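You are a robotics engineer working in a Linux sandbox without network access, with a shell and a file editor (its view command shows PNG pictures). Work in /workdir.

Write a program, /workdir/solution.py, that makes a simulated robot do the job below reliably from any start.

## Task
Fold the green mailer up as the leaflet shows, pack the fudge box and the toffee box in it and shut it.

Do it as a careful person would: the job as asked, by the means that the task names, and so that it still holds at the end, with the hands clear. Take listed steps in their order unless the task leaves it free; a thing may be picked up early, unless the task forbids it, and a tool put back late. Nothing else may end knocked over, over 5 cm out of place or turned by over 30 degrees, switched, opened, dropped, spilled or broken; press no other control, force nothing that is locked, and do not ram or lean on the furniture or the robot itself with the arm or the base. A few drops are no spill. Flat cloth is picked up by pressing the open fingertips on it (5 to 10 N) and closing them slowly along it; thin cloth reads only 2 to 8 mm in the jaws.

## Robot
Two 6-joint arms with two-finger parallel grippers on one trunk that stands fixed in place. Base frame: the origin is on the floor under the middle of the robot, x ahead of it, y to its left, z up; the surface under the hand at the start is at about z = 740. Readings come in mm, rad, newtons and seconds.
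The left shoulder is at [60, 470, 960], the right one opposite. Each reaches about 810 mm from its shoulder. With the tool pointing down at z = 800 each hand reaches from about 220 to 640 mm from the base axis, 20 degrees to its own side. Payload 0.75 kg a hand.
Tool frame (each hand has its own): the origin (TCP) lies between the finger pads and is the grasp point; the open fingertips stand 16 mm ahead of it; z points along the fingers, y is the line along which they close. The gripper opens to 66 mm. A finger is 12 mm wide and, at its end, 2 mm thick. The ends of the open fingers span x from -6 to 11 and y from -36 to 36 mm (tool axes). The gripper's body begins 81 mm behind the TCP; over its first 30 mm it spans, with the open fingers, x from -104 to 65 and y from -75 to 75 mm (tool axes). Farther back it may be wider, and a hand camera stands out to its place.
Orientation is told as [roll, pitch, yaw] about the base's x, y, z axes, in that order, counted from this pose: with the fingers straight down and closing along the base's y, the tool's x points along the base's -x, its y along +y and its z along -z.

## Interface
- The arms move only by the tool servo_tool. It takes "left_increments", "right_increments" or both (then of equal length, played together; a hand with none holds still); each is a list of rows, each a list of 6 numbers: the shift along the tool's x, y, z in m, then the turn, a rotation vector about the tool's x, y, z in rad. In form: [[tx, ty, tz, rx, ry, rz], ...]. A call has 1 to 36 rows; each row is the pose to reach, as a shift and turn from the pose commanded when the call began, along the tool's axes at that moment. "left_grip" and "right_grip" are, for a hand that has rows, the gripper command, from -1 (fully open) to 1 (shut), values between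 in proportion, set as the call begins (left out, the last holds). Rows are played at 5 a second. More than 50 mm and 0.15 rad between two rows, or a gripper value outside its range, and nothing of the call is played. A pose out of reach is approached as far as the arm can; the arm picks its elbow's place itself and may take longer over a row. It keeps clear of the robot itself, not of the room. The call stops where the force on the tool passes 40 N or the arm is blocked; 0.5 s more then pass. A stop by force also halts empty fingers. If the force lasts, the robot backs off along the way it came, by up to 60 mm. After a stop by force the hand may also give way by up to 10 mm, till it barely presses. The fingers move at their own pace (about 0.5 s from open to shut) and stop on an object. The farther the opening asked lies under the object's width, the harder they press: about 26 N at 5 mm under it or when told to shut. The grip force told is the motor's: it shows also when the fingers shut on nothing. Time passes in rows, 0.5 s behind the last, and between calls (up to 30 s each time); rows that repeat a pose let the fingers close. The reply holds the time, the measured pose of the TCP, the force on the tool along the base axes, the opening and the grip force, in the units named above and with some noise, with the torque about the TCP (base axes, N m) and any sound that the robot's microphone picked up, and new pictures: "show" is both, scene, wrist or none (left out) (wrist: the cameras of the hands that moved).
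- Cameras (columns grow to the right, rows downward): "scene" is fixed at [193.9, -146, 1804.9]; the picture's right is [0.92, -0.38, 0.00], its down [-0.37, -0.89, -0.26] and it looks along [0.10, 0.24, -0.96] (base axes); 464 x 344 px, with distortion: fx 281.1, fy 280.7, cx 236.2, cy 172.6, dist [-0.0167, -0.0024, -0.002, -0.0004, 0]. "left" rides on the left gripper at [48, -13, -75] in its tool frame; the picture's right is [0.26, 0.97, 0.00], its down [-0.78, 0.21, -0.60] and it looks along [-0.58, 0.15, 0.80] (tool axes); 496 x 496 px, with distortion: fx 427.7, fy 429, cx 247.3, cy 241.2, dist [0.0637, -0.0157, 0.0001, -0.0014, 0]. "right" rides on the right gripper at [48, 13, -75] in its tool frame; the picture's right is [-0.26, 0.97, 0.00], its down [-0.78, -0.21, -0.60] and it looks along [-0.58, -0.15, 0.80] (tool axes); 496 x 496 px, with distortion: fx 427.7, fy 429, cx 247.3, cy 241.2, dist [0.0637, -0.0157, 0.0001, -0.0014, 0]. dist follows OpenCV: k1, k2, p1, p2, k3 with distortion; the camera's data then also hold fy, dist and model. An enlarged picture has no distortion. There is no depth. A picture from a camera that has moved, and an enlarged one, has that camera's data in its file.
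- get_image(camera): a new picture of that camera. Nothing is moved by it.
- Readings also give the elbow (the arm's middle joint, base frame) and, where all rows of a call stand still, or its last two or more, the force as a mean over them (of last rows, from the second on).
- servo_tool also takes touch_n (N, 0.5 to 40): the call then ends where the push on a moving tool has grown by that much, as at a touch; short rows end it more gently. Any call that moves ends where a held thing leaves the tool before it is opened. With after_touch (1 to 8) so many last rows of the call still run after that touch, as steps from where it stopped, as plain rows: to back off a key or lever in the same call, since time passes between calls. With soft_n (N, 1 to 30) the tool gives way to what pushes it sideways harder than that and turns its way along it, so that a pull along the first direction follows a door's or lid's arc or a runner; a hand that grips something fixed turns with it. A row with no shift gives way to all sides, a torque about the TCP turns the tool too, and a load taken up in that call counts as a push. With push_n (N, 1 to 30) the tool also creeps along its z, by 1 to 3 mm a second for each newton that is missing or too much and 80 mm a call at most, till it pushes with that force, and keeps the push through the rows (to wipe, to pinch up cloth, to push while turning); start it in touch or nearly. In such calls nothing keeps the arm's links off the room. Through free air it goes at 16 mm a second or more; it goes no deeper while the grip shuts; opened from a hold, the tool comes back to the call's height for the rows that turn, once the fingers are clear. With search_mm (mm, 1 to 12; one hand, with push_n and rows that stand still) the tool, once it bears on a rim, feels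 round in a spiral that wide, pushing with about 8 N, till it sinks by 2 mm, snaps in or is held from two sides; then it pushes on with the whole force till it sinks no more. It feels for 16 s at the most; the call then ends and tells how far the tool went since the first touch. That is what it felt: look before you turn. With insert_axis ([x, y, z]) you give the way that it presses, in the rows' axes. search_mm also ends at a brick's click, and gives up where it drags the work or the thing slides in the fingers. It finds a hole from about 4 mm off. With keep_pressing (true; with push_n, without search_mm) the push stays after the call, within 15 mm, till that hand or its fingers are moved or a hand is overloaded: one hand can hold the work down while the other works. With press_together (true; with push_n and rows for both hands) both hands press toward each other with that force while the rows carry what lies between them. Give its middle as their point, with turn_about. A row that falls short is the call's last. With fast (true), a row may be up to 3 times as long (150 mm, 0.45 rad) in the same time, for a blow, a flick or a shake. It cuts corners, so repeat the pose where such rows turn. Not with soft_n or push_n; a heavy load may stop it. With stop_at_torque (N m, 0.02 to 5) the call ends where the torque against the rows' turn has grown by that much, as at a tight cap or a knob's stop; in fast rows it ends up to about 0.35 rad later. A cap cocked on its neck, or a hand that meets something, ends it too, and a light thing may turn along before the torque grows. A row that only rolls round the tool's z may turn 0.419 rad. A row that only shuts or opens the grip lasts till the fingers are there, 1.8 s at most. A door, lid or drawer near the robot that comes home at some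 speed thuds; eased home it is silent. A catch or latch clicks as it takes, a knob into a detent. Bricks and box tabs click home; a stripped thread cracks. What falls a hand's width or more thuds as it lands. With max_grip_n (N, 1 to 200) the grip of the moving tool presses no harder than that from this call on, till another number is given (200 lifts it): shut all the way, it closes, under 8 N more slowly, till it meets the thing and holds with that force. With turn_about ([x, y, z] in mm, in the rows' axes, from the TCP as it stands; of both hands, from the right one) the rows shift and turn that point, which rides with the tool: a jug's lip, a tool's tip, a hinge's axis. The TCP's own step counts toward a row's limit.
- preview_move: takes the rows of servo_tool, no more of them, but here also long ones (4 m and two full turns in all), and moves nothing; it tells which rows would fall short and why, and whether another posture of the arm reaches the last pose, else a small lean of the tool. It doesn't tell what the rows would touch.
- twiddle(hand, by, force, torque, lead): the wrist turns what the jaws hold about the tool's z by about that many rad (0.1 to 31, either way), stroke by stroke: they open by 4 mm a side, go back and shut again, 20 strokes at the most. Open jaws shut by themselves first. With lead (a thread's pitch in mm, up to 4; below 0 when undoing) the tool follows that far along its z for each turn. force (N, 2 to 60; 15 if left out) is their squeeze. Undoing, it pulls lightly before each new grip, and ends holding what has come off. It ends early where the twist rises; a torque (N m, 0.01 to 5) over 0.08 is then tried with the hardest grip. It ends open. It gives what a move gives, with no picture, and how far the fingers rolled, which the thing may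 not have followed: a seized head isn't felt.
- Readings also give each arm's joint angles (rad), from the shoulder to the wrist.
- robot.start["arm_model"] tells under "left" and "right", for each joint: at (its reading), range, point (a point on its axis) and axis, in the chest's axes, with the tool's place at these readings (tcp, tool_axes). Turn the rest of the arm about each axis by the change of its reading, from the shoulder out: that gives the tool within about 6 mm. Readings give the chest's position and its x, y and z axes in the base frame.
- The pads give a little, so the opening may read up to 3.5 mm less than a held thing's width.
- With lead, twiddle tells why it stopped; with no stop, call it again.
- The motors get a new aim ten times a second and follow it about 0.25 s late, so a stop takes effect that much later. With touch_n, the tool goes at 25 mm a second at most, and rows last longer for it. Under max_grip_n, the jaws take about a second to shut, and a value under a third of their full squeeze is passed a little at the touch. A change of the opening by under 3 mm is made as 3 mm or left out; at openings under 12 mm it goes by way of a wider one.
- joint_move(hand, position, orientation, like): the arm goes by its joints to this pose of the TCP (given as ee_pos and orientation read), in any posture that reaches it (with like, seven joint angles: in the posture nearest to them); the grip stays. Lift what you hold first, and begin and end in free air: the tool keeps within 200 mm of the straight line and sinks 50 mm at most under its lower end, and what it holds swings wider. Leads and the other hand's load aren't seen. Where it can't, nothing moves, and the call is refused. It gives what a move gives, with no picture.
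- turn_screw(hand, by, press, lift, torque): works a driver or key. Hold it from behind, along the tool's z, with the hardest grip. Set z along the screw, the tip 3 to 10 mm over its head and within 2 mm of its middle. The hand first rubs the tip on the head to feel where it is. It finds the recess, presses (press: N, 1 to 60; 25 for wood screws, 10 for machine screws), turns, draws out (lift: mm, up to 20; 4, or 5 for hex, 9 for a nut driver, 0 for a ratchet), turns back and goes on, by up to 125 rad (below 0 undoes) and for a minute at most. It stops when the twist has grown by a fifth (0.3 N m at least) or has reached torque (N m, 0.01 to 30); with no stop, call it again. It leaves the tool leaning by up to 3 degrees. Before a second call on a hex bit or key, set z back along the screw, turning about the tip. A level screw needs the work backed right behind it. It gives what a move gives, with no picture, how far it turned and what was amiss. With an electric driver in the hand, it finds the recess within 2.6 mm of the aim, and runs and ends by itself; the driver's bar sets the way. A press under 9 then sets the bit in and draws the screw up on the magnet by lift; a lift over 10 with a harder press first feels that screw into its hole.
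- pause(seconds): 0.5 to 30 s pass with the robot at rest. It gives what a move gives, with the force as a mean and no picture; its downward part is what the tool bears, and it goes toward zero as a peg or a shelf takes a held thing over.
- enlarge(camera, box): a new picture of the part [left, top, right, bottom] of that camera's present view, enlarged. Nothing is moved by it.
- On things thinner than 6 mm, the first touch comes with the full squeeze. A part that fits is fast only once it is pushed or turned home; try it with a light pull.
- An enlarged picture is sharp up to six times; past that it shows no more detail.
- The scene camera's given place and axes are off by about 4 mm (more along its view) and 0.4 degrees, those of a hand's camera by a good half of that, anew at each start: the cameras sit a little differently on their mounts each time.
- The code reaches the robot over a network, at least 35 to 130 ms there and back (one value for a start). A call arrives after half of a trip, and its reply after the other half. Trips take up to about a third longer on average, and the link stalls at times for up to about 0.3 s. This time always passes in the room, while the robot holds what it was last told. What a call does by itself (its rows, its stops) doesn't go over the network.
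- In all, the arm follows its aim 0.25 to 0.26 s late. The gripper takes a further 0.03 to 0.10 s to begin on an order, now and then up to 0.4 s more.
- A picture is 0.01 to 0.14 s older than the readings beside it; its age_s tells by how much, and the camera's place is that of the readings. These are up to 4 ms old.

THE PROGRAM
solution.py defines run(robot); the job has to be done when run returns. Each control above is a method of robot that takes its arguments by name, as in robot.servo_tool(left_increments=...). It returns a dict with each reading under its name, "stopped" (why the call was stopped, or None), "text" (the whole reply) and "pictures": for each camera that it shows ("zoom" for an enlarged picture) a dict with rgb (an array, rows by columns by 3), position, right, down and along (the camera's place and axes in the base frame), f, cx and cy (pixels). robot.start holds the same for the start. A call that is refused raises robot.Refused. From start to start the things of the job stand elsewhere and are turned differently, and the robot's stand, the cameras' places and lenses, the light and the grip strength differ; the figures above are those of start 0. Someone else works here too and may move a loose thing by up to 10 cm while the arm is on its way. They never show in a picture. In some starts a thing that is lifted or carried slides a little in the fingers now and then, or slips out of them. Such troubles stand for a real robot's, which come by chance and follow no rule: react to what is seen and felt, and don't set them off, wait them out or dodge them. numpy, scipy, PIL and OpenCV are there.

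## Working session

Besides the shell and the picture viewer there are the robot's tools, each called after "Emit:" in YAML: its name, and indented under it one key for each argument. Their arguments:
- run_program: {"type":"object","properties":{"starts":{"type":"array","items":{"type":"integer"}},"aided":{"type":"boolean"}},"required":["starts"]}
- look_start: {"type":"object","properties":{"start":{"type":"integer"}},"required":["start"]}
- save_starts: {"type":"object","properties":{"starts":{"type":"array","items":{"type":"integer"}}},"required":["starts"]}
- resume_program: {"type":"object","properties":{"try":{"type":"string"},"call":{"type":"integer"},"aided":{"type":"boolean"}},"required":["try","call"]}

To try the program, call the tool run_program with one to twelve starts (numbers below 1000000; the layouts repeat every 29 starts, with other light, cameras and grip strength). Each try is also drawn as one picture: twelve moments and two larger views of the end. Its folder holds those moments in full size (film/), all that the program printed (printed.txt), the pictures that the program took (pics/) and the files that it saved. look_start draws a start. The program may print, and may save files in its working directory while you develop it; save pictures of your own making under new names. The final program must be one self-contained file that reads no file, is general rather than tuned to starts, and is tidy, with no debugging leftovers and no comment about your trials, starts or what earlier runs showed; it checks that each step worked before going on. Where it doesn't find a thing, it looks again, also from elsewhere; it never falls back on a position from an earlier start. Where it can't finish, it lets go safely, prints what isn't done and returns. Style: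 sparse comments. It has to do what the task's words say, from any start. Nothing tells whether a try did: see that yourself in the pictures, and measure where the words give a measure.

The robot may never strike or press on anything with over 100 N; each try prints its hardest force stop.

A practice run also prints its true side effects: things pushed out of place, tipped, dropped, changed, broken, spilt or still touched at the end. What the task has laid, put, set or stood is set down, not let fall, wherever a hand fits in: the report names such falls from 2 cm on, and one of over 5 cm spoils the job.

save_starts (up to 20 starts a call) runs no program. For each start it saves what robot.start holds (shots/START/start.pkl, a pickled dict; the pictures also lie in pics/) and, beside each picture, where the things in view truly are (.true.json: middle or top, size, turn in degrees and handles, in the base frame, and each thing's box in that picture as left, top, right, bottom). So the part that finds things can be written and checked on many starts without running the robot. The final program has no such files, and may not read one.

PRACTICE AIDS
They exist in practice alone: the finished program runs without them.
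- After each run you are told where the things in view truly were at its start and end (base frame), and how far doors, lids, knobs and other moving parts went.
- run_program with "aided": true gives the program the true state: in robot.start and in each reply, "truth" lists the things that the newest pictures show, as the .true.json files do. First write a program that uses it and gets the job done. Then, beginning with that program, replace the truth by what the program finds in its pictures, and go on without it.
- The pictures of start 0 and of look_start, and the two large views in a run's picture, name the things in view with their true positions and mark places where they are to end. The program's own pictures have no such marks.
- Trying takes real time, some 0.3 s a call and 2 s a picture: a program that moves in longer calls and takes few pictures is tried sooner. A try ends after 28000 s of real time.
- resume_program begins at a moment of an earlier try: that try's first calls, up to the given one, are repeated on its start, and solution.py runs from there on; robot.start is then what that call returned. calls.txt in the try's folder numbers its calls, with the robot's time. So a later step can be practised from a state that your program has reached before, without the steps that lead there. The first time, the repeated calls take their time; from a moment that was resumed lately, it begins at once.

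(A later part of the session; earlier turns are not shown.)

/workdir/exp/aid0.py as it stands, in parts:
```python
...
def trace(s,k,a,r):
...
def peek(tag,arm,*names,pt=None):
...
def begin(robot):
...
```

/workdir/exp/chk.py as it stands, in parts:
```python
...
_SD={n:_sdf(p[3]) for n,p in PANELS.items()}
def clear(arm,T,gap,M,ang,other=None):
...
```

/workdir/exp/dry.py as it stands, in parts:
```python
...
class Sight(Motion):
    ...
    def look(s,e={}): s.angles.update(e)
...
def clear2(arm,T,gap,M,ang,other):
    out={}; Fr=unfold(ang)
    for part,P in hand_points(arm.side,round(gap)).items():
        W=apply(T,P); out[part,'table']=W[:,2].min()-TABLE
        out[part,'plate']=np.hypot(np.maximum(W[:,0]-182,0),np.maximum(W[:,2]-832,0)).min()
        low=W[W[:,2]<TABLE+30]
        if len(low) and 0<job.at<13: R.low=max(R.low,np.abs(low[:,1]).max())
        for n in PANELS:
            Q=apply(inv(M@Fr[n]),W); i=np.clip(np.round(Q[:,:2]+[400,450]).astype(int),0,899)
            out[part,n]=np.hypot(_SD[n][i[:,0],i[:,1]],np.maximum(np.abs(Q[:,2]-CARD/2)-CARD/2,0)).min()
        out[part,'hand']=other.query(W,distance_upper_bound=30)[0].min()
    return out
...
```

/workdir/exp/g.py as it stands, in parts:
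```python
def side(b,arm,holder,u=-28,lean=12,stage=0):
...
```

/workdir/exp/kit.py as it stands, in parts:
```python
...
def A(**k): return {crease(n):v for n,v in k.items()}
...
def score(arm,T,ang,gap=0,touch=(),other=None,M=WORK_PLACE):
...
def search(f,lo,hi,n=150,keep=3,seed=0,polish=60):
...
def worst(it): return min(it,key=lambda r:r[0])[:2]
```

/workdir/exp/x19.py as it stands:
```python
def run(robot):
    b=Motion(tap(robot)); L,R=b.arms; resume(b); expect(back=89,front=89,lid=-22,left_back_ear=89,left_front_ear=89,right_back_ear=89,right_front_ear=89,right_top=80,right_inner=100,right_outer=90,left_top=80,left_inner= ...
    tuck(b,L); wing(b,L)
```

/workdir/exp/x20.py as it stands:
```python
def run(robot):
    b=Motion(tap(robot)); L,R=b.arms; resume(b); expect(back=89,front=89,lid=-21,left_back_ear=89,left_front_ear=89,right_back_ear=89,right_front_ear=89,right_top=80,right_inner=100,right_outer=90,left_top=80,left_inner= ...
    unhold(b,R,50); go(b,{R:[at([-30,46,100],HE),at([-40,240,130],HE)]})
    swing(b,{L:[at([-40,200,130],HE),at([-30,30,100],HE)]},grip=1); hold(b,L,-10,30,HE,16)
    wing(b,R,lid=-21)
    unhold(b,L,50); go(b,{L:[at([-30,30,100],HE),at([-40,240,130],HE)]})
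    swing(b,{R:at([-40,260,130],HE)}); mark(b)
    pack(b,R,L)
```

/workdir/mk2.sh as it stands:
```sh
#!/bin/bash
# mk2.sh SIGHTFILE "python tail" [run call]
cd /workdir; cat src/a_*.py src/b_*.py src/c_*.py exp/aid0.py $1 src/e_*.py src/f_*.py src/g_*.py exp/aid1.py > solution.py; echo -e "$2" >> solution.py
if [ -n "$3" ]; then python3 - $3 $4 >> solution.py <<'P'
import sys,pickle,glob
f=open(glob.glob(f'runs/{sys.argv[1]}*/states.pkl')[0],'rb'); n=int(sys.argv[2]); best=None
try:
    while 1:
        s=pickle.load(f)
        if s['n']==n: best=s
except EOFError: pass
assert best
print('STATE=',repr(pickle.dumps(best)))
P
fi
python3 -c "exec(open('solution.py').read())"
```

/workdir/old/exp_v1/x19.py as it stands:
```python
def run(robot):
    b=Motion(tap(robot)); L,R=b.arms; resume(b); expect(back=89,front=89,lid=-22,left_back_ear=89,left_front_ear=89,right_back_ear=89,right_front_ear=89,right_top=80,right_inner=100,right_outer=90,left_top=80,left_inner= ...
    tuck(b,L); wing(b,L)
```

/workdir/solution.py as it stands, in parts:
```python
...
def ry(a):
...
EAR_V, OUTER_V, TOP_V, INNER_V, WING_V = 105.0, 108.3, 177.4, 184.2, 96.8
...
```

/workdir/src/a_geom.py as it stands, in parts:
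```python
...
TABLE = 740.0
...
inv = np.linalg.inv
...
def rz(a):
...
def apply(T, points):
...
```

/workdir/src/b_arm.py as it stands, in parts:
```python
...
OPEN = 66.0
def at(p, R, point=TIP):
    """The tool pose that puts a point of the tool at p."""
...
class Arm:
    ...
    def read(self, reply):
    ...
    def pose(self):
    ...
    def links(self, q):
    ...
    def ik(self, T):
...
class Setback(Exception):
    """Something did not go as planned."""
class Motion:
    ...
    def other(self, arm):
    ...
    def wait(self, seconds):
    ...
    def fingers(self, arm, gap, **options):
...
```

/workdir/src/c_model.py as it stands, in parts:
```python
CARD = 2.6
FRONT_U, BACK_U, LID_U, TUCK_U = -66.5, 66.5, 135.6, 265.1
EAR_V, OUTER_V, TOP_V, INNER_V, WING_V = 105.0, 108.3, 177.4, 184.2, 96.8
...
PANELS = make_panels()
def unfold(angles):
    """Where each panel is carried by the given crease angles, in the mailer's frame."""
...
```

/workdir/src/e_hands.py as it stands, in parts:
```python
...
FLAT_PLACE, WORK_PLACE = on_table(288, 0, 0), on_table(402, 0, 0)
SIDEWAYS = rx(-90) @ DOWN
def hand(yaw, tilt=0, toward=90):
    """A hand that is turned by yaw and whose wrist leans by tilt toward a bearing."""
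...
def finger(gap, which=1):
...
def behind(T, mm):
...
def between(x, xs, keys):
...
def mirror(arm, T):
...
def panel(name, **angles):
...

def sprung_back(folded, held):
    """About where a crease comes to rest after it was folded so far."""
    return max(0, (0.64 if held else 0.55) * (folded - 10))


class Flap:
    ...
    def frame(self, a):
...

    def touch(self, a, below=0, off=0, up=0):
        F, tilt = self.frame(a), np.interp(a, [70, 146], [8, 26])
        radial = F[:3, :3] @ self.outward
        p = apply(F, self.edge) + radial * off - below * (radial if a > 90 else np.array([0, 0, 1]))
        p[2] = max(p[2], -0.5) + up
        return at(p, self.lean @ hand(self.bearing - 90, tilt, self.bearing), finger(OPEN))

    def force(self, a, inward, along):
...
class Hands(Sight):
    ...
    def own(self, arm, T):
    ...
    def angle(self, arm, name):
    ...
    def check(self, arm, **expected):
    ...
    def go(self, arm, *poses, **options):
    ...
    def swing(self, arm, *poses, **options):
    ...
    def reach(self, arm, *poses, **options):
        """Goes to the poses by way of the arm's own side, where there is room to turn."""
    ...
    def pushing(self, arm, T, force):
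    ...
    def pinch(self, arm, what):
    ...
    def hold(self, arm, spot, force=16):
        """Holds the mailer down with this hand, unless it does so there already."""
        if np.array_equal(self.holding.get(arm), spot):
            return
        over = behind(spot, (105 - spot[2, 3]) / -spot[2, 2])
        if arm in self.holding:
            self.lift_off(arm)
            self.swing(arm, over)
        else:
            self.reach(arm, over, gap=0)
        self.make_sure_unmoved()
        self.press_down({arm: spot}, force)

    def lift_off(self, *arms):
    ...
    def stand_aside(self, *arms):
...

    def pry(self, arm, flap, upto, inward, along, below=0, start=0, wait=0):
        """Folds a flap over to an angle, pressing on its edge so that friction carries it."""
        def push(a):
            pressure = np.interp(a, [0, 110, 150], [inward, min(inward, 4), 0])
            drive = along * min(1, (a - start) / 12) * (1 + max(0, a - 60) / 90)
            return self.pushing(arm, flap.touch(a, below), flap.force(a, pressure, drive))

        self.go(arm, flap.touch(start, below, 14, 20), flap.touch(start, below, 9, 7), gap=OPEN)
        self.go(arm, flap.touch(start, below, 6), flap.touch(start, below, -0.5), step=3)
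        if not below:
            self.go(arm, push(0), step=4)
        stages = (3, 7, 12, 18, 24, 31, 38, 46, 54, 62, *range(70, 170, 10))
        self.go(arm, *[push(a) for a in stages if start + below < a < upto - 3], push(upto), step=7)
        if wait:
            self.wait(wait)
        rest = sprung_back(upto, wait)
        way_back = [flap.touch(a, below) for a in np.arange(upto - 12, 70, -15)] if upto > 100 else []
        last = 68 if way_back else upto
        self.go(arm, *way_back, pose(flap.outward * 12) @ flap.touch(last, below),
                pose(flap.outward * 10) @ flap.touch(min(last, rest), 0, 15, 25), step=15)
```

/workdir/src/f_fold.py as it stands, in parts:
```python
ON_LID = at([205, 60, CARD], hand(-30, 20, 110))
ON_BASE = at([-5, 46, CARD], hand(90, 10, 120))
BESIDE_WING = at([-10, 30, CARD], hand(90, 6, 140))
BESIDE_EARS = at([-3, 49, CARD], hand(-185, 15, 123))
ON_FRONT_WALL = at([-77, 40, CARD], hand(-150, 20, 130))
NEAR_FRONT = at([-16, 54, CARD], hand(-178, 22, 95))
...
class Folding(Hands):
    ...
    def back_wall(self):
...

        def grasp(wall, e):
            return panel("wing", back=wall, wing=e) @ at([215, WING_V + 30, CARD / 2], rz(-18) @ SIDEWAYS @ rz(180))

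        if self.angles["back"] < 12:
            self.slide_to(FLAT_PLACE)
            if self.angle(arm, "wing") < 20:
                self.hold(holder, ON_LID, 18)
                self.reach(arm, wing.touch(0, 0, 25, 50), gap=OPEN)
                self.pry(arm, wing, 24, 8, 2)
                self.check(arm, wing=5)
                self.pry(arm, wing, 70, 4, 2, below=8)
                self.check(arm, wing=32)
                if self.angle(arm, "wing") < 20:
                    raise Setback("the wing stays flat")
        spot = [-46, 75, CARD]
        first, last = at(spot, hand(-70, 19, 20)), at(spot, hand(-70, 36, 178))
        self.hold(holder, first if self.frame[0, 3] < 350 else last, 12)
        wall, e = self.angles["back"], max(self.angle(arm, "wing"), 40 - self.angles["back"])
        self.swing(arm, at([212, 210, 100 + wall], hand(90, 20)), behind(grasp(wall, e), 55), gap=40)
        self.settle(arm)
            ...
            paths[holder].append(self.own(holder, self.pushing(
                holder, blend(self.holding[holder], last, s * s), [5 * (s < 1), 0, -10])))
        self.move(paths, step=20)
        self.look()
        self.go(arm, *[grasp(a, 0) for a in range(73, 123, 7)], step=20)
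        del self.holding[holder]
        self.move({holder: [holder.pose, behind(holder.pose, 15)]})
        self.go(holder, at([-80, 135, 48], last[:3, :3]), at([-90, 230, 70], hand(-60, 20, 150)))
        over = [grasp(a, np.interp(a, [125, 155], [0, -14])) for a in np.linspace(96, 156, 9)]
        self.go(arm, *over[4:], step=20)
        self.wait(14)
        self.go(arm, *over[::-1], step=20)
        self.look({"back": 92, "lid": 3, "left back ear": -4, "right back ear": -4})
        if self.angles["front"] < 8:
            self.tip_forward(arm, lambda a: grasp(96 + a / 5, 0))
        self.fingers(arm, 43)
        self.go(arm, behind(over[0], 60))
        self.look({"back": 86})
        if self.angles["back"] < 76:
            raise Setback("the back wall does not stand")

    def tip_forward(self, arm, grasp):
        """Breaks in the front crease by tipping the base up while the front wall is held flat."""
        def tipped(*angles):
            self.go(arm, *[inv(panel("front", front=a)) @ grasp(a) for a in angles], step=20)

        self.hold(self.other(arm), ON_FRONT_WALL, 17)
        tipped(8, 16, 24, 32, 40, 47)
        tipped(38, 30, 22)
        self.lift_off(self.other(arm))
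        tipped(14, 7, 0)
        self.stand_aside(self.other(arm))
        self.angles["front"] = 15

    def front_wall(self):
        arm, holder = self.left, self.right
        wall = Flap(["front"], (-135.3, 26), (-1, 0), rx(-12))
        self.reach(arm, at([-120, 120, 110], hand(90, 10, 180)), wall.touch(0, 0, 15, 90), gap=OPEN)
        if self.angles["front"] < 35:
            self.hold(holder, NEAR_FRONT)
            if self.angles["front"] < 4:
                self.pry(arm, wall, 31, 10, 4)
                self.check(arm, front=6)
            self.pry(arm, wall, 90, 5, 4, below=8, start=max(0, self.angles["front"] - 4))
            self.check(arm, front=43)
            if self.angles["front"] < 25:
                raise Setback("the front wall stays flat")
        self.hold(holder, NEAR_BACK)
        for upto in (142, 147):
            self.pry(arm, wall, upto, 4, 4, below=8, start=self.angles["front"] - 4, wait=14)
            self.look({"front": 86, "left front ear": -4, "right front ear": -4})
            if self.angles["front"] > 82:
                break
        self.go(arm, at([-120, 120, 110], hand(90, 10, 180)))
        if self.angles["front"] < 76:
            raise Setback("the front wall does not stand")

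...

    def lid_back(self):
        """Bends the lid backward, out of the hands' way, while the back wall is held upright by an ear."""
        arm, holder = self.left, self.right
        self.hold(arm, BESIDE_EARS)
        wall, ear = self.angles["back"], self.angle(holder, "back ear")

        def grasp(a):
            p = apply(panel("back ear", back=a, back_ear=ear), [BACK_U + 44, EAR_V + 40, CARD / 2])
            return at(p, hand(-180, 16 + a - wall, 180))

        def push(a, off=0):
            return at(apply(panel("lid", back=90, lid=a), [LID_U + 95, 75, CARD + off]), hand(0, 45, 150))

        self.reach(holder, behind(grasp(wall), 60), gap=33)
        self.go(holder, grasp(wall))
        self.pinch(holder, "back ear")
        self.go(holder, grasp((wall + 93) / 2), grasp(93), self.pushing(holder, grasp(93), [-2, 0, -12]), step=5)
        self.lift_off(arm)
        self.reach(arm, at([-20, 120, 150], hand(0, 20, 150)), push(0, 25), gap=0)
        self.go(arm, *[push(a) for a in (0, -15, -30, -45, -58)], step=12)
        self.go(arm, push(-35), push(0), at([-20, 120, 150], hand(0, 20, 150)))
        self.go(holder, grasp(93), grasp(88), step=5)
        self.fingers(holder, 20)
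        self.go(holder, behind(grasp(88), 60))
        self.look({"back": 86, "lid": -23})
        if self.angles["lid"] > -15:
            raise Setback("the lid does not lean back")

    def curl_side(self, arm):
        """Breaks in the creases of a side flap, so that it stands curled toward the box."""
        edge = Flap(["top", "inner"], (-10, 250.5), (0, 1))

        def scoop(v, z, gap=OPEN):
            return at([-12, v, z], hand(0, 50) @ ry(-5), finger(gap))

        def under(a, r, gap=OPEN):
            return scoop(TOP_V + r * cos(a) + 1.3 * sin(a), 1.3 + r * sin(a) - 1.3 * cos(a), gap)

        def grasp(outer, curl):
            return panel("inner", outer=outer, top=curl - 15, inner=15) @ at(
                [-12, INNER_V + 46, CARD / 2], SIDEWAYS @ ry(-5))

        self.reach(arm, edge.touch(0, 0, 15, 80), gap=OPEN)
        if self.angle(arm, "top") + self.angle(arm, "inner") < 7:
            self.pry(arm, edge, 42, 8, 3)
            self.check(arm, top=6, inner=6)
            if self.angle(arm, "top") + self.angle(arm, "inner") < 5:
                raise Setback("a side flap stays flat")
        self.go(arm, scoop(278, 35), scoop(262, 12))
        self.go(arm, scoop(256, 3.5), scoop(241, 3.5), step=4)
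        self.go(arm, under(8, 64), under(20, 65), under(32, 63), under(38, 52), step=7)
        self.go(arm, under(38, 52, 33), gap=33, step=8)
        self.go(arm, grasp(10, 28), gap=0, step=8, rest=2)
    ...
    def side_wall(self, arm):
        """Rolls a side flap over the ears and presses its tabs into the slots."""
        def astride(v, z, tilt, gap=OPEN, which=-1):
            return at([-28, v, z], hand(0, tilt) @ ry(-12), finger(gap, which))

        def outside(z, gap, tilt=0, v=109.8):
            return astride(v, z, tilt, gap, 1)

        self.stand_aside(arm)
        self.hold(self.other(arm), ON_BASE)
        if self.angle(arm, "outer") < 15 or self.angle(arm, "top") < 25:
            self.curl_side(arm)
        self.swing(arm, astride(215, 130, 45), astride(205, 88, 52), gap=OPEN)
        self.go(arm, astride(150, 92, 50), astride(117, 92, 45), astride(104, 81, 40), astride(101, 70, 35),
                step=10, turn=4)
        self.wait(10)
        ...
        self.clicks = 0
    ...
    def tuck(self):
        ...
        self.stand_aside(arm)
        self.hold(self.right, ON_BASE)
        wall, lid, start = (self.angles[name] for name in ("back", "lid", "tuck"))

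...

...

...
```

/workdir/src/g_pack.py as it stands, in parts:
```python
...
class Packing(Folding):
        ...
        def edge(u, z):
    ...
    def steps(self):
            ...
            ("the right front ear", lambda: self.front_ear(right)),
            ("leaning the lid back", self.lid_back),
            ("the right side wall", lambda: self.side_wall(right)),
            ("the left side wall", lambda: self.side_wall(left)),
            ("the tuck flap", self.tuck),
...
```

Emit:
resume_program:
  try: "063_start15"
  call: 93
  aided: true

```text
start 15: the program ran to its end; ended at 206 s after 116 calls; force stops 0; side effects: xmas box lid is still touched; picture: runs/066_start15/film.png
truly, at the start (base frame, mm): green mailer middle [296.0, -104.0, 741.0], turned -68.0 degrees; fudge box middle [388.0, 326.0, 751.0], turned -117.0 degrees; green mailer inside top [300.0, -102.0, 743.0], turned -68.0 degrees; toffee box middle [436.0, -494.0, 750.0], turned 154.0 degrees; green mailer left outer wall middle [244.0, 29.0, 741.0], turned to 0.0 degrees (shut 90.0, open 0.0); green mailer left back ear middle [340.0, 58.0, 741.0], turned to 0.0 degrees (shut 90.0, open 0.0); green mailer left wall top middle [230.0, 64.0, 741.0], turned to 0.0 degrees (shut 90.0, open 0.0); green mailer right inner wall middle [376.0, -307.0, 741.0], turned to 0.0 degrees (shut 90.0, open 0.0); green mailer left inner wall middle [216.0, 99.0, 741.0], turned to 0.0 degrees (shut 90.0, open 0.0); green mailer right wall top middle [363.0, -272.0, 741.0], turned to 0.0 degrees (shut 90.0, open 0.0); green mailer right outer wall middle [349.0, -237.0, 741.0], turned to 0.0 degrees (shut 90.0, open 0.0); green mailer back wall middle [391.0, -67.0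, 741.0], turned to -0.0 degrees (shut 90.0, open 0.0); green mailer left front ear middle [154.0, -15.0, 741.0], turned to -0.0 degrees (shut 90.0, open 0.0); green mailer left lid wing middle [439.0, 85.0, 741.0], turned to 0.0 degrees (shut 90.0, open 0.0); green mailer right back ear middle [439.0, -193.0, 741.0], turned to 0.0 degrees (shut 90.0, open 0.0); green mailer right front ear middle [253.0, -266.0, 741.0], turned to -0.0 degrees (shut 90.0, open 0.0)
truly, at the end (base frame, mm): green mailer middle [298.0, 8.0, 742.0], turned -92.0 degrees; fudge box middle [389.0, 445.0, 751.0], turned 180.0 degrees; green mailer inside top [302.0, 8.0, 743.0], turned -92.0 degrees; toffee box middle [436.0, -494.0, 750.0], turned 154.0 degrees; green mailer left lid wing middle [503.0, 124.0, 742.0], turned to 0.0 degrees (shut 90.0, open 0.0); green mailer right lid wing middle [495.0, -122.0, 742.0], turned to 0.1 degrees (shut 90.0, open 0.0); green mailer lid middle [498.0, 1.0, 741.0], turned to 0.0 degrees (shut 90.0, open 0.0); green mailer tuck flap middle [594.0, -2.0, 742.0], turned to 0.0 degrees (shut 90.0, open 0.0); green mailer left back ear middle [402.0, 140.0, 742.0], turned to 0.0 degrees (shut 90.0, open 0.0); green mailer back wall middle [399.0, 5.0, 742.0], turned to -0.0 degrees (shut 90.0, open 0.0); green mailer right back ear middle [393.0, -130.0, 742.0], turned to 0.1 degrees (shut 90.0, open 0.0); green mailer left outer wall middle [303.0, 151.0, 742.0], turned to 0.0 degrees (shut 90.0, open 0.0); green mailer left wall top middle [304.0, 189.0, 742.0], turned to 0.3 degrees (shut 90.0, open 0.0); green mailer right outer wall middle [293.0, -135.0, 742.0], turned to 0.0 degrees (shut 90.0, open 0.0); green mailer left inner wall middle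 [305.0, 226.0, 742.0], turned to 0.0 degrees (shut 90.0, open 0.0); green mailer right wall top middle [292.0, -173.0, 742.0], turned to 0.4 degrees (shut 90.0, open 0.0)
truly, parts that move: green mailer left outer wall turns from 90 (shut) to 0 (open) degrees: 0 at the start, 0 to 0 on the way, 0 at the end; green mailer left back ear turns from 90 (shut) to 0 (open) degrees: 0 at the start, 0 to 0 on the way, 0 at the end; green mailer left wall top turns from 90 (shut) to 0 (open) degrees: 0 at the start, 0 to 0.3 on the way, 0.3 at the end; green mailer right inner wall turns from 90 (shut) to 0 (open) degrees: 0 at the start, 0 to 0 on the way, 0 at the end; green mailer left inner wall turns from 90 (shut) to 0 (open) degrees: 0 at the start, 0 to 0 on the way, 0 at the end; green mailer right wall top turns from 90 (shut) to 0 (open) degrees: 0 at the start, 0 to 0.4 on the way, 0.4 at the end; green mailer right outer wall turns from 90 (shut) to 0 (open) degrees: 0 at the start, 0 to 0 on the way, 0 at the end; green mailer back wall turns from 90 (shut) to 0 (open) degrees: -0 at the start, -0 to -0 on the way, -0 at the end
```

```bash
cd /workdir && cut -c1-100 $(ls -d runs/* | tail -1)/log.txt
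```

```text
#97    (288,-1,2.7) F- B0 l0 t0 |e-,0 s0,0,0 w0 |e-,0 s0,0,- w0
#105 9,4,3,4,0 slid [210.5, 158.6, -2.2] [-14, 16, 6] -0.0
#107    pre [211.4, 157.3, -1.7] [-2, 14, -5] 0.4
#109    9 [212.3, 155.7, 8.8] [3, 7, -5] 10.4
#113    (291,-0,2.1) F- B0 l0 t0 |e-,0 s0,0,0 w0 |e-,0 s0,0,- w0
#117 9,7,3,4,0 slid [209.5, 157.4, -2.0] [-15, 16, 8] 0.0
#119    pre [210.3, 157.0, -1.9] [6, 8, -5] 0.2
#121    9 [211.4, 155.5, 8.3] [4, 7, -4] 9.8
#125    (292,1,1.4) F- B0 l0 t0 |e-,0 s0,0,0 w0 |e-,0 s0,0,- w0
#129 9,4,3,4,3 slid [208.8, 157.8, -2.2] [-15, 16, 6] 0.0
#131    pre [210.3, 156.9, -1.1] [-4, 15, -5] 1.0
#133    9 [210.5, 155.9, 9.8] [0, 11, -4] 11.8
#137    (293,2,0.8) F- B0 l0 t0 |e-,0 s0,0,0 w0 |e-,0 s0,0,- w0
#141 9,4,3,4,-3 slid [213.1, 157.7, 0.4] [-14, 20, 10] -0.0
#143    pre [214.1, 157.1, 0.7] [5, 7, -4] 0.1
#145    9 [214.6, 155.2, 12.3] [1, 9, -5] 11.7
#149    (294,3,0.3) F- B0 l0 t0 |e-,0 s0,0,0 w0 |e-,0 s0,0,- w0
#153 6,4,3,4,0 slid [209.6, 157.6, -2.4] [-17, 19, 8] 0.1
#155    pre [211.4, 157.1, -1.7] [10, 3, -4] 0.5
#157    9 [211.9, 155.8, 9.2] [3, 7, -7] 11.0
#161    (295,5,-0.5) F- B0 l0 t0 |e-,0 s0,0,0 w0 |e-,0 s0,0,- w0
#165 12,4,3,4,0 slid [210.2, 158.5, -2.2] [-17, 18, 6] -0.0
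#167    pre [211.4, 158.0, -2.1] [-2, 16, -5] 0.2
#169    9 [211.5, 157.0, 7.6] [5, 9, -4] 9.3
#173    (296,6,-0.8) F- B0 l0 t0 |e-,0 s0,0,0 w0 |e-,0 s0,0,- w0
#177 9,4,5,4,0 slid [209.4, 157.7, -2.3] [-16, 19, 9] 0.1
#179    pre [209.9, 157.5, -2.1] [3, 10, -5] 0.3
#181    9 [210.9, 156.3, 8.3] [6, 7, -4] 10.2
#185    (296,6,-1.1) F- B0 l0 t0 |e-,0 s0,0,0 w0 |e-,0 s0,0,- w0
#189 9,4,2,6,0 slid [210.6, 157.3, -2.2] [-17, 18, 7] 0.2
#191    pre [211.1, 157.2, -2.0] [0, 12, -4] 0.2
#193    9 [211.1, 156.7, 6.5] [0, 11, -5] 8.5
#197    (297,7,-1.5) F- B0 l0 t0 |e-,0 s0,0,0 w0 |e-,0 s0,0,- w0
#201 9,12,3,4,0 slid [210.1, 157.6, -2.0] [-17, 17, 9] 0.2
#203    pre [210.6, 157.2, -1.7] [6, 9, -5] 0.3
#205    9 [211.1, 156.1, 7.7] [4, 7, -5] 9.3
#209    (298,8,-2.1) F- B0 l0 t0 |e-,0 s0,0,0 w0 |e-,0 s0,0,- w0
```

```bash
cd /workdir
grep -n "lid" exp/x19.py exp/x20.py exp/g.py | cut -c1-260 | head -12
cat >> exp/kit.py <<'P'
def limb(arm,W):
    e,w,Rr=arm.links(arm.ik(W)); return np.array([w+(e-w)*s for s in np.linspace(0,1,16)])
def limb_clear(arm,W,M,ang,r=38):
    P=limb(arm,W); Fr=unfold(ang); best=(99,'')
    for n in PANELS:
        Q=apply(inv(M@Fr[n]),P); i=np.clip(np.round(Q[:,:2]+[400,450]).astype(int),0,899)
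        best=min(best,(np.hypot(_SD[n][i[:,0],i[:,1]],Q[:,2]).min()-r,('arm',n)))
    return best
P
cat > /tmp/t.py <<'P'
exec(open('/workdir/exp/kit.py').read())
def f(x):
    T=at([-77,x[3],CARD],hand(*x[:3])); out=[]; W=WORK_PLACE@mirror(R,T)
    for a in (0,30,47):
        M=WORK_PLACE@inv(panel('front',front=a)); ang=A(front=a,back=96+a/8,lid=3)
        d=clear(R,W,0,M,ang); d={k:v for k,v in d.items() if not(k[0]=='finger' and k[1] in('front','table','base'))}
        k=min(d,key=d.get); out+=[(d[k],k),limb_clear(R,W,M,ang)]
    out.append(score(R,behind(T,70),A(back=92),touch=('front',))[:2])
    return worst(out)
print(f([-150,20,130,40]))
search(f,[-200,10,60,30],[100,40,170,55],n=120,keep=3)
P
python3 /tmp/t.py
```

```text
exp/x19.py:2:    b=Motion(tap(robot)); L,R=b.arms; resume(b); expect(back=89,front=89,lid=-22,left_back_ear=89,left_front_ear=89,right_back_ear=89,right_front_ear=89,right_top=80,right_inner=100,right_outer=90,left_top=80,left_inner=100,left_outer=90)
exp/x20.py:2:    b=Motion(tap(robot)); L,R=b.arms; resume(b); expect(back=89,front=89,lid=-21,left_back_ear=89,left_front_ear=89,right_back_ear=89,right_front_ear=89,right_top=80,right_inner=100,right_outer=90,left_top=80,left_inner=100,left_outer=90,tuck=76,l
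exp/x20.py:5:    wing(b,R,lid=-21)
(np.float64(-19.54459573491613), ('arm', 'lid'))
[-155, 39, 158, 51] 0.0 ('big', 'plate')
[-145, 39, 148, 42] 0.0 ('big', 'plate')
[-132, 40, 85, 53] 0.0 ('body', 'right wing')
```

```bash
cd /workdir && cat > /tmp/t.py <<'P'
exec(open('/workdir/exp/kit.py').read())
def f(x):
    T=at([-77,x[3],CARD],hand(*x[:3])); out=[]; W=WORK_PLACE@mirror(R,T)
    for a,b in ST:
        M=WORK_PLACE@inv(panel('front',front=a)); ang=A(front=a,back=b,lid=3)
        d=clear(R,W,0,M,ang); d={k:v for k,v in d.items() if not(k[0]=='finger' and k[1] in('front','table','base'))}
        k=min(d,key=d.get); out+=[(d[k],k),limb_clear(R,W,M,ang)]
    out.append(score(R,behind(T,70),A(back=92),touch=('front',))[:2])
    return worst(out)
for ST in ([(0,90),(40,90)],[(0,60),(47,50)]):
  print(f([-150,20,130,40]))
  search(f,[-200,10,60,30],[100,40,170,55],n=120,keep=3)
P
python3 /tmp/t.py
```

```text
(np.float64(1.4609229267644197), ('body', 'lid'))
[68, 24, 165, 49] 21.3 ('rail', 'plate')
[-88, 25, 155, 43] 23.6 ('arm', 'tuck')
[70, 24, 154, 50] 21.9 ('body', 'right wing')
(np.float64(6.15878847702927), ('big', 'plate'))
[60, 14, 168, 31] 42.4 ('rail', 'plate')
[-89, 13, 170, 48] 42.4 ('rail', 'plate')
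[-91, 15, 154, 50] 41.4 ('rail', 'plate')
```

```bash
cd /workdir && grep " 1 back_wall\| 1 wait\| 1 tipped\| 1 fingers" runs/063_start9/trace.txt | cut -c1-150; cat > /tmp/t.py <<'P'
exec(open('/workdir/exp/kit.py').read())
for b,l in ((156,0),(145,10),(140,15),(136,20),(143,5),(143,20)):
    print(b,l,np.round(apply(panel("wing", back=b,lid=l, wing=-14),[215, WING_V + 30, CARD / 2])))
P
python3 /tmp/t.py
```

```text
#149 1 back_wall:23 l [230,164,61] F[-14,4,3] g40.0 r [-43,-75,3] F[2,2,18] g0.0 
#150 1 back_wall:23 l [233,158,55] F[-16,4,4] g40.0 r [-43,-75,3] F[1,2,18] g0.0 
#152 1 back_wall:25 l [214,118,21] F[-4,2,3] g40.0 r [-43,-75,3] F[0,2,17] g0.0 
#153 1 fingers:1<pinch:1 l [213,119,20] F[10,-4,-2] g2.0 r [-43,-75,3] F[1,2,18] g0.0 
#154 1 back_wall:27 l [130,128,133] F[11,-2,-8] g2.0 r [-44,-75,3] F[0,2,17] g0.0 
#158 1 back_wall:35 l [125,126,131] F[-12,2,1] g2.0 r [-46,-72,5] F[-3,2,16] g0.0 
#162 1 back_wall:37 l [-13,124,132] F[1,-3,8] g2.0 r [-29,-77,5] F[-1,4,15] g0.0 
#163 1 back_wall:39 r [-35,-78,14] F[3,8,-6] g0.0 
#164 1 back_wall:40 r [-88,-229,69] F[6,6,-4] g0.0 
#165 1 back_wall:42 l [-63,122,78] F[3,0,10] g2.2 
#166 1 wait:1<back_wall:43 
#167 1 back_wall:44 l [50,126,152] F[-7,2,4] g2.0 
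#178 1 tipped:1<tip_forward:6 l [-91,129,177] F[14,-8,9] g4.8 r [-76,-35,4] F[4,9,19] g0.0 
#179 1 tipped:1<tip_forward:7 l [-21,130,175] F[-7,8,3] g2.0 r [-72,-39,3] F[4,5,18] g0.0 
#182 1 tipped:1<tip_forward:9 l [51,126,152] F[-8,2,4] g2.0 
#184 1 fingers:1<back_wall:48 l [50,125,150] F[7,-2,-5] g43.4 
#185 1 back_wall:49 l [47,182,165] F[8,-3,-6] g43.4 
156 0 [-66. 126.  68.]
145 10 [-59. 126.  81.]
140 15 [-55. 126.  86.]
136 20 [-53. 126.  88.]
143 5 [-52. 126.  91.]
143 20 [-62. 126.  73.]
```

```bash
cd /workdir && python3 - <<'P'
s=open('src/e_hands.py').read()
i=s.index("    def pry(self")
s=s[:i]+'''    def take_up(self, arm, flap, upto):
        """Slides a fingertip along the table against a flap's edge and lifts it by friction."""
        def sliding(off):
            return self.pushing(arm, flap.touch(0, 0, off, 0, 5), -2.5 * flap.outward - [0, 0, 3])

        def lifting(a, down=0):
            return self.pushing(arm, felt @ flap.touch(a, 0, 0, 0, 5), flap.force(a, 9, min(2, a / 6)) - [0, 0, down])

        self.go(arm, flap.touch(0, 0, 14, 20, 5), flap.touch(0, 0, 8, 7, 5), gap=OPEN)
        self.go(arm, flap.touch(0, 0, 8, -2, 5), *map(sliding, (7, 4, 1, -2, -4)), step=4, rest=1)
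        stands = mirror(arm, inv(self.frame) @ arm.pose)
        felt = pose(apply(stands, finger(OPEN)) - apply(flap.touch(0, 0, 0, 0, 5), finger(OPEN)))
        self.go(arm, lifting(0, 3), lifting(0), *map(lifting, (3, 6, 9)), step=4)
        self.go(arm, *map(lifting, np.linspace(14, upto, 5)), step=7)
        self.go(arm, pose(flap.outward * 12) @ flap.touch(upto), flap.touch(sprung_back(upto), 0, 25, 25), step=15)

    def pry(self, arm, flap, start, upto, along, wait=0):
        """Folds a flap that stands off the table further over, with a finger under its edge."""
        def push(a):
            drive = along * min(1, (a - start) / 12) * (1 + max(0, a - 60) / 90)
            return self.pushing(arm, flap.touch(a, 8), flap.force(a, np.interp(a, [110, 150], [4, 0]), drive))

        self.go(arm, flap.touch(start, 8, 14, 20), flap.touch(start, 8, 9, 7), gap=OPEN)
        self.go(arm, flap.touch(start, 8, 6), flap.touch(start, 8, -0.5), step=3)
        self.go(arm, *map(push, np.linspace(start + 10, upto, int((upto - start) / 8))), step=7)
        if wait:
            self.wait(wait)
        way_back = [flap.touch(a, 8) for a in np.arange(upto - 12, 70, -15)] if upto > 100 else []
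        last = 68 if way_back else upto
        self.go(arm, *way_back, pose(flap.outward * 12) @ flap.touch(last, 8),
                pose(flap.outward * 10) @ flap.touch(min(last, sprung_back(upto, wait)), 0, 15, 25), step=15)
'''
s=s.replace("def sprung_back(folded, held):","def sprung_back(folded, held=False):")
s=s.replace('''    def touch(self, a, below=0, off=0, up=0):
        F, tilt = self.frame(a), np.interp(a, [70, 146], [8, 26])''','''    def touch(self, a, below=0, off=0, up=0, tilt=8):
        F, tilt = self.frame(a), np.interp(a, [70, 146], [tilt, 26])''').replace("p[2] = max(p[2], -0.5) + up","p[2] = max(p[2], 0) + up")
open('src/e_hands.py','w').write(s)

s=open('src/f_fold.py').read()
s=s.replace("ON_FRONT_WALL = at([-77, 40, CARD], hand(-150, 20, 130))","ON_FRONT_WALL = at([-77, 43, CARD], hand(-88, 25, 155))")
s=s.replace('''        def grasp(wall, e):
            return panel("wing", back=wall, wing=e) @ at([215, WING_V + 30, CARD / 2], rz(-18) @ SIDEWAYS @ rz(180))
''','''        def grasp(wall, e, lag=0):
            return panel("wing", back=wall + lag, lid=-2 * lag, wing=e) @ at(
                [215, WING_V + 30, CARD / 2], rz(-18) @ SIDEWAYS @ rz(180))
''')
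s=s.replace('''                self.pry(arm, wing, 24, 8, 2)
                self.check(arm, wing=5)
                self.pry(arm, wing, 70, 4, 2, below=8)
''','''                self.take_up(arm, wing, 30)
                self.pry(arm, wing, 4, 70, 2)
''')
s=s.replace("over = [grasp(a, np.interp(a, [125, 155], [0, -14])) for a in np.linspace(96, 156, 9)]","over = [grasp(a, *between(a, [100, 125, 156], [(0, 0), (0, 8), (-14, 14)])) for a in np.linspace(96, 157, 9)]")
s=s.replace("lambda a: grasp(96 + a / 5, 0)","grasp(92, 0, 4)")
s=s.replace("@ grasp(a) for a in angles]","@ grasp for a in angles]").replace("tipped(8, 16, 24, 32, 40, 47)\n        tipped(38, 30, 22)","tipped(8, 16, 24, 32, 38, 43, 36, 28, 20)").replace("tipped(14, 7, 0)","tipped(13, 6, 0)")
s=s.replace('''            if self.angles["front"] < 4:
                self.pry(arm, wall, 31, 10, 4)
                self.check(arm, front=6)
            self.pry(arm, wall, 90, 5, 4, below=8, start=max(0, self.angles["front"] - 4))
''','''            if self.angles["front"] < 6:
                self.take_up(arm, wall, 30)
            self.pry(arm, wall, max(4, self.angles["front"] - 4), 90, 4)
''').replace('''self.pry(arm, wall, upto, 4, 4, below=8, start=self.angles["front"] - 4, wait=14)''','''self.pry(arm, wall, self.angles["front"] - 4, upto, 4, wait=14)''')
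s=s.replace("self.pry(arm, edge, 42, 8, 3)","self.take_up(arm, edge, 42)")
i,j=s.index("    def lid_back("),s.index("    def curl_side(")
s=s[:i]+'''    def right_back_wall(self):
        """Folding the back ears makes the back wall lean out. This sets it upright by one of them."""
        arm, wall, ear = self.right, self.angles["back"], self.angles["right back ear"]

        def grasp(a):
            p = apply(panel("back ear", back=a, back_ear=ear), [BACK_U + 44, EAR_V + 40, CARD / 2])
            return at(p, hand(-180, 16 + a - wall, 180))

        if wall > 82:
            return
        self.hold(self.left, BESIDE_EARS)
        self.swing(arm, behind(grasp(wall), 60), gap=33)
        self.go(arm, grasp(wall))
        self.pinch(arm, "back ear")
        self.go(arm, grasp((wall + 93) / 2), grasp(93), self.pushing(arm, grasp(93), [-2, 0, -6]), step=5, rest=2)
        self.go(arm, grasp(91), step=5)
        self.fingers(arm, 20)
        self.go(arm, behind(grasp(91), 60))
        self.look({"back": 86})
        if self.angles["back"] < 79:
            raise Setback("the back wall leans out")

    def lid_back(self):
        """Bends the lid backward, out of the hands' way."""
        arm = self.left

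        def push(a, off=0):
            return at(apply(panel("lid", back=88, lid=a), [LID_U + 95, 45, CARD + off]), hand(0, 45, 150))

        self.stand_aside(arm)
        self.hold(self.right, BESIDE_EARS)
        self.reach(arm, at([-20, 120, 150], hand(0, 20, 150)), push(5, 25), gap=0)
        self.go(arm, *[push(a) for a in (5, -10, -25, -40, -52, -60)], step=12)
        self.go(arm, push(-35), push(0), at([-20, 120, 150], hand(0, 20, 150)))
        self.look({"back": 87, "lid": -23})
        if self.angles["lid"] > -15:
            raise Setback("the lid does not lean back")

'''+s[j:]
s=s.replace('''        self.hold(self.other(arm), ON_BASE)
        if self.angle(arm, "outer") < 15''','''        self.hold(self.other(arm), ON_BASE if self.angles["lid"] < -15 else BESIDE_EARS)
        if self.angle(arm, "outer") < 15''')
open('src/f_fold.py','w').write(s)
s=open('src/g_pack.py').read()
s=s.replace('''            ("leaning the lid back", self.lid_back),
            ("the right side wall", lambda: self.side_wall(right)),
''','''            ("setting the back wall upright", self.right_back_wall),
            ("the right side wall", lambda: self.side_wall(right)),
            ("leaning the lid back", self.lid_back),
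''')
open('src/g_pack.py','w').write(s)
P
sed -i 's/0<job.at<13/0<job.at<14/' exp/dry.py; python3 exp/dry.py 9 1 10; grep -n "lid" exp/x1[5-8].py | cut -c1-250 | head
```

```text
== 1 the back wall 65 0
== 2 the front wall 167 273
front_wall:129  680 r.cam~lid:6 r.cam~Rwing:6
front_wall:129  683 r.cam~lid:5 r.cam~Rwing:6
front_wall:129  685 r.cam~lid:5 r.cam~Rwing:6
== 3 the left back ear 224 273
back_ear:141  771 r.cam~lid:5 r.cam~Rwing:6
back_ear:152  832 l.rail~lid:3 l.rail~Lwing:3 l.big~lid:9
back_ear:154  846 l.rail~Lwing:7 l.big~lid:8
== 4 the left front ear 262 275
== 5 the right back ear 290 275
== 6 the right front ear 334 281
== 7 setting the back wall upright 362 281
== 8 the right side wall 375 281
curl_side:246  1297 r.big~Rwing:1
curl_side:246  1303 r.rail~hand:7 r.big~lid:0 r.big~tuck:0 r.big~Rwing:0
curl_side:248  1309 r.rail~hand:1 r.big~lid:0 r.big~tuck:0 r.big~Rwing:1
curl_side:249  1315 r.rail~hand:6 r.big~lid:1 r.big~tuck:0 r.big~Rwing:6
side_wall:270  1368 r.big~lid:8 r.big~tuck:10 r.big~Rwing:8
side_wall:274  1370 r.rail~hand:9 r.big~lid:8 r.big~Rwing:8
side_wall:274  1373 r.rail~hand:9 r.big~lid:8 r.big~Rwing:8
side_wall:274  1376 r.big~lid:8 r.big~Rwing:8
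side_wall:274  1378 r.rail~Rinner:5 r.big~lid:7 r.big~Rwing:7
side_wall:274  1380 r.rail~Rinner:0 r.big~lid:7 r.big~Rwing:7
side_wall:275  1384 r.rail~Rinner:2 r.big~lid:7 r.big~Rwing:7
side_wall:279  1388 r.rail~Rinner:2 r.big~lid:7 r.big~tuck:9 r.big~Rwing:7
side_wall:280  1390 r.big~tuck:9
side_wall:282  1392 r.big~lid:8 r.big~tuck:8
side_wall:283  1395 r.big~lid:8 r.big~tuck:8
side_wall:284  1398 r.big~lid:8 r.big~tuck:8
== 9 leaning the lid back 446 354
lid_back:210  1475 r.rail~Rtop:8 r.cam~Rtop:9 r.cam~Rinner:8
lid_back:210  1477 r.rail~Rtop:8 r.cam~Rtop:9 r.cam~Rinner:8
lid_back:212  1522 l.rail~lid:0 l.rail~tuck:0 l.rail~Lwing:0 l.body~lid:2 l.body~tuck:0 l.body~Lwing:4 l.cam~lid:0
lid_back:213  1530 l.rail~lid:0 l.rail~tuck:0 l.rail~Lwing:0 l.body~tuck:0 l.cam~lid:8
== 10 the left side wall 478 354
side_wall:263  1555 r.rail~Rtop:8 r.cam~Rtop:9 r.cam~Rinner:8
curl_side:246  1707 l.big~lid:9
side_wall:274  1782 l.rail~Linner:4
side_wall:274  1784 l.rail~Linner:0
side_wall:275  1788 l.rail~Linner:2
side_wall:279  1792 l.rail~Linner:2
562.9000000000001 229
exp/x18.py:2:    b=Motion(tap(robot)); L,R=b.arms; resume(b); expect(back=87,front=87,lid=-22,left_back_ear=86,left_front_ear=87,right_back_ear=89,right_front_ear=89,right_top=80,right_inner=100,right_outer=90)
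```

```bash
cd /workdir && grep -n "LID_U" exp/x*.py exp/g.py exp/f.py runs/048*/solution.py 2>/dev/null | grep -v "FRONT_U\|mirrored" | cut -c1-330 | head -8; python3 - <<'P'
s=open('src/f_fold.py').read()
s=s.replace("return at([-12, v, z], hand(0, 50) @ ry(-5), finger(gap))","return at([-38, v, z], hand(0, 50) @ ry(-10), finger(gap))")
s=s.replace("[-12, INNER_V + 46, CARD / 2], SIDEWAYS @ ry(-5))","[-38, INNER_V + 46, CARD / 2], SIDEWAYS @ ry(-10))")
s=s.replace('''ON_BASE if self.angles["lid"] < -15 else BESIDE_EARS)''','ON_BASE)')
s=s.replace("ON_BASE = at([-5, 46, CARD], hand(90, 10, 120))","ON_BASE = at([-6, 44, CARD], hand(90, 13, 140))")
s=s.replace('''        self.hold(self.right, BESIDE_EARS)
        self.reach(arm, at([-20, 120, 150]''','''        self.hold(self.right, ON_BASE)
        self.reach(arm, at([-20, 120, 150]''')
open('src/f_fold.py','w').write(s)
P
python3 exp/dry.py 9 8 11 | grep -v "inner:"
```

```text
runs/048_start16/solution.py:512:    def P(l,n=0): return on('lid',LID_U+95,70,CARD+n,np.eye(3),back=87,lid=l)[:3,3]+TIP*0
runs/048_start16/solution.py:513:    def T(l,n=0): return at(apply(unfold({'back':87,'lid':l})['lid'],[LID_U+95,75,CARD+n]),hand(0,45,150))
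== 8 the right side wall 375 0
side_wall:263 T 1244 l.big~tuck:0
curl_side:248  1365 r.rail~hand:9
side_wall:270  1425 r.big~lid:8 r.big~tuck:10 r.big~Rwing:8
side_wall:274  1427 r.big~lid:8 r.big~Rwing:8
side_wall:274  1430 r.big~lid:8 r.big~Rwing:8
side_wall:274  1433 r.big~lid:8 r.big~Rwing:8
side_wall:280  1447 r.big~tuck:9
side_wall:282  1449 r.big~lid:8 r.big~tuck:8
side_wall:283  1452 r.big~lid:8 r.big~tuck:8
side_wall:284  1455 r.big~lid:8 r.big~tuck:8
== 9 leaning the lid back 461 354
lid_back:212  1590 l.rail~lid:0 l.rail~tuck:0 l.rail~Lwing:0 l.body~lid:2 l.body~tuck:0 l.body~Lwing:4 l.cam~lid:0
lid_back:213  1598 l.rail~lid:0 l.rail~tuck:0 l.rail~Lwing:0 l.body~tuck:0 l.cam~lid:8
== 10 the left side wall 496 354
curl_side:248  1731 l.rail~hand:9
== 11 the tuck flap 567 354
609.6999999999999 239
```

```bash
cd /workdir && python3 - <<'P'
s=open('src/e_hands.py').read()
s=s.replace('''        if arm in self.holding:
            self.lift_off(arm)
            self.swing(arm, over)
''','''        nearby = arm in self.holding and abs(arm.ik(self.own(arm, over))[5] - arm.joints[5]) < 1
        self.lift_off(arm)
        if nearby:
            self.swing(arm, over)
''')
open('src/e_hands.py','w').write(s)
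P
python3 exp/dry.py 0 0 16 | grep -v "inner:\|side_wall:2[78]\|lid_back" ; ./mk2.sh exp/stub.py "WATCH=(8,)"; python3 exp/smoke.py 0; grep -c CRASH /tmp/smoke/log.txt
```

```text
== 0 laying out the work 0 0
pick:15 T 27 r REACH
== 1 the back wall 51 0
== 2 the front wall 153 273
front_wall:129  633 r.cam~lid:6 r.cam~Rwing:6
front_wall:129  636 r.cam~lid:5 r.cam~Rwing:6
front_wall:129  638 r.cam~lid:5 r.cam~Rwing:6
== 3 the left back ear 210 273
back_ear:141  724 r.cam~lid:5 r.cam~Rwing:6
back_ear:152  785 l.rail~lid:3 l.rail~Lwing:3 l.big~lid:9
back_ear:154  799 l.rail~Lwing:7 l.big~lid:8
== 4 the left front ear 248 275
== 5 the right back ear 276 275
== 6 the right front ear 320 281
== 7 setting the back wall upright 348 281
== 8 the right side wall 361 281
curl_side:248  1337 r.rail~hand:9
== 9 leaning the lid back 451 354
== 10 the left side wall 486 354
curl_side:248  1703 l.rail~hand:9
== 11 the tuck flap 557 354
== 12 the left wing 600 354
wing:327 T 1974 l.finger~Lwing:2
wing:329  1999 l.rail~Lwing:1 l.cam~Lwing:2
wing:331  2003 l.rail~Lwing:0 l.cam~Lwing:4
wing:331  2006 l.rail~Lwing:0 l.cam~Lwing:2
wing:333  2008 l.rail~Lwing:0 l.cam~Lwing:0
wing:334  2021 l.rail~Lwing:3 l.cam~Lwing:5
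== 13 the right wing 634 354
wing:329  2170 r.rail~Rwing:1 r.cam~Rwing:2
wing:331  2174 r.rail~Rwing:0 r.cam~Rwing:4
wing:331  2177 r.rail~Rwing:0 r.cam~Rwing:2
wing:333  2179 r.rail~Rwing:0 r.cam~Rwing:0
wing:334  2192 r.rail~Rwing:3 r.cam~Rwing:5
== 14 packing the toffee box 686 354
== 15 packing the fudge box 721 354
== 16 shutting the lid 751 354
tuck_in:136  2638 l.cam~tuck:4
tuck_in:137  2644 l.rail~lid:8 l.rail~Lwing:10 l.cam~tuck:1
tuck_in:139  2646 l.rail~lid:8 l.rail~Lwing:8 l.cam~tuck:0
tuck_in:139  2648 l.rail~lid:8 l.rail~Lwing:8 l.cam~tuck:0
tuck_in:139  2651 l.rail~lid:8 l.rail~Lwing:7 l.cam~tuck:0 l.cam~Lwing:8
tuck_in:139  2652 l.rail~lid:8 l.rail~Lwing:7 l.cam~tuck:0 l.cam~Lwing:6
tuck_in:140  2665 l.rail~lid:8 l.rail~Lwing:7 l.cam~tuck:0 l.cam~Lwing:8
819.5000000000002 317
gave up at laying out the work
0
```

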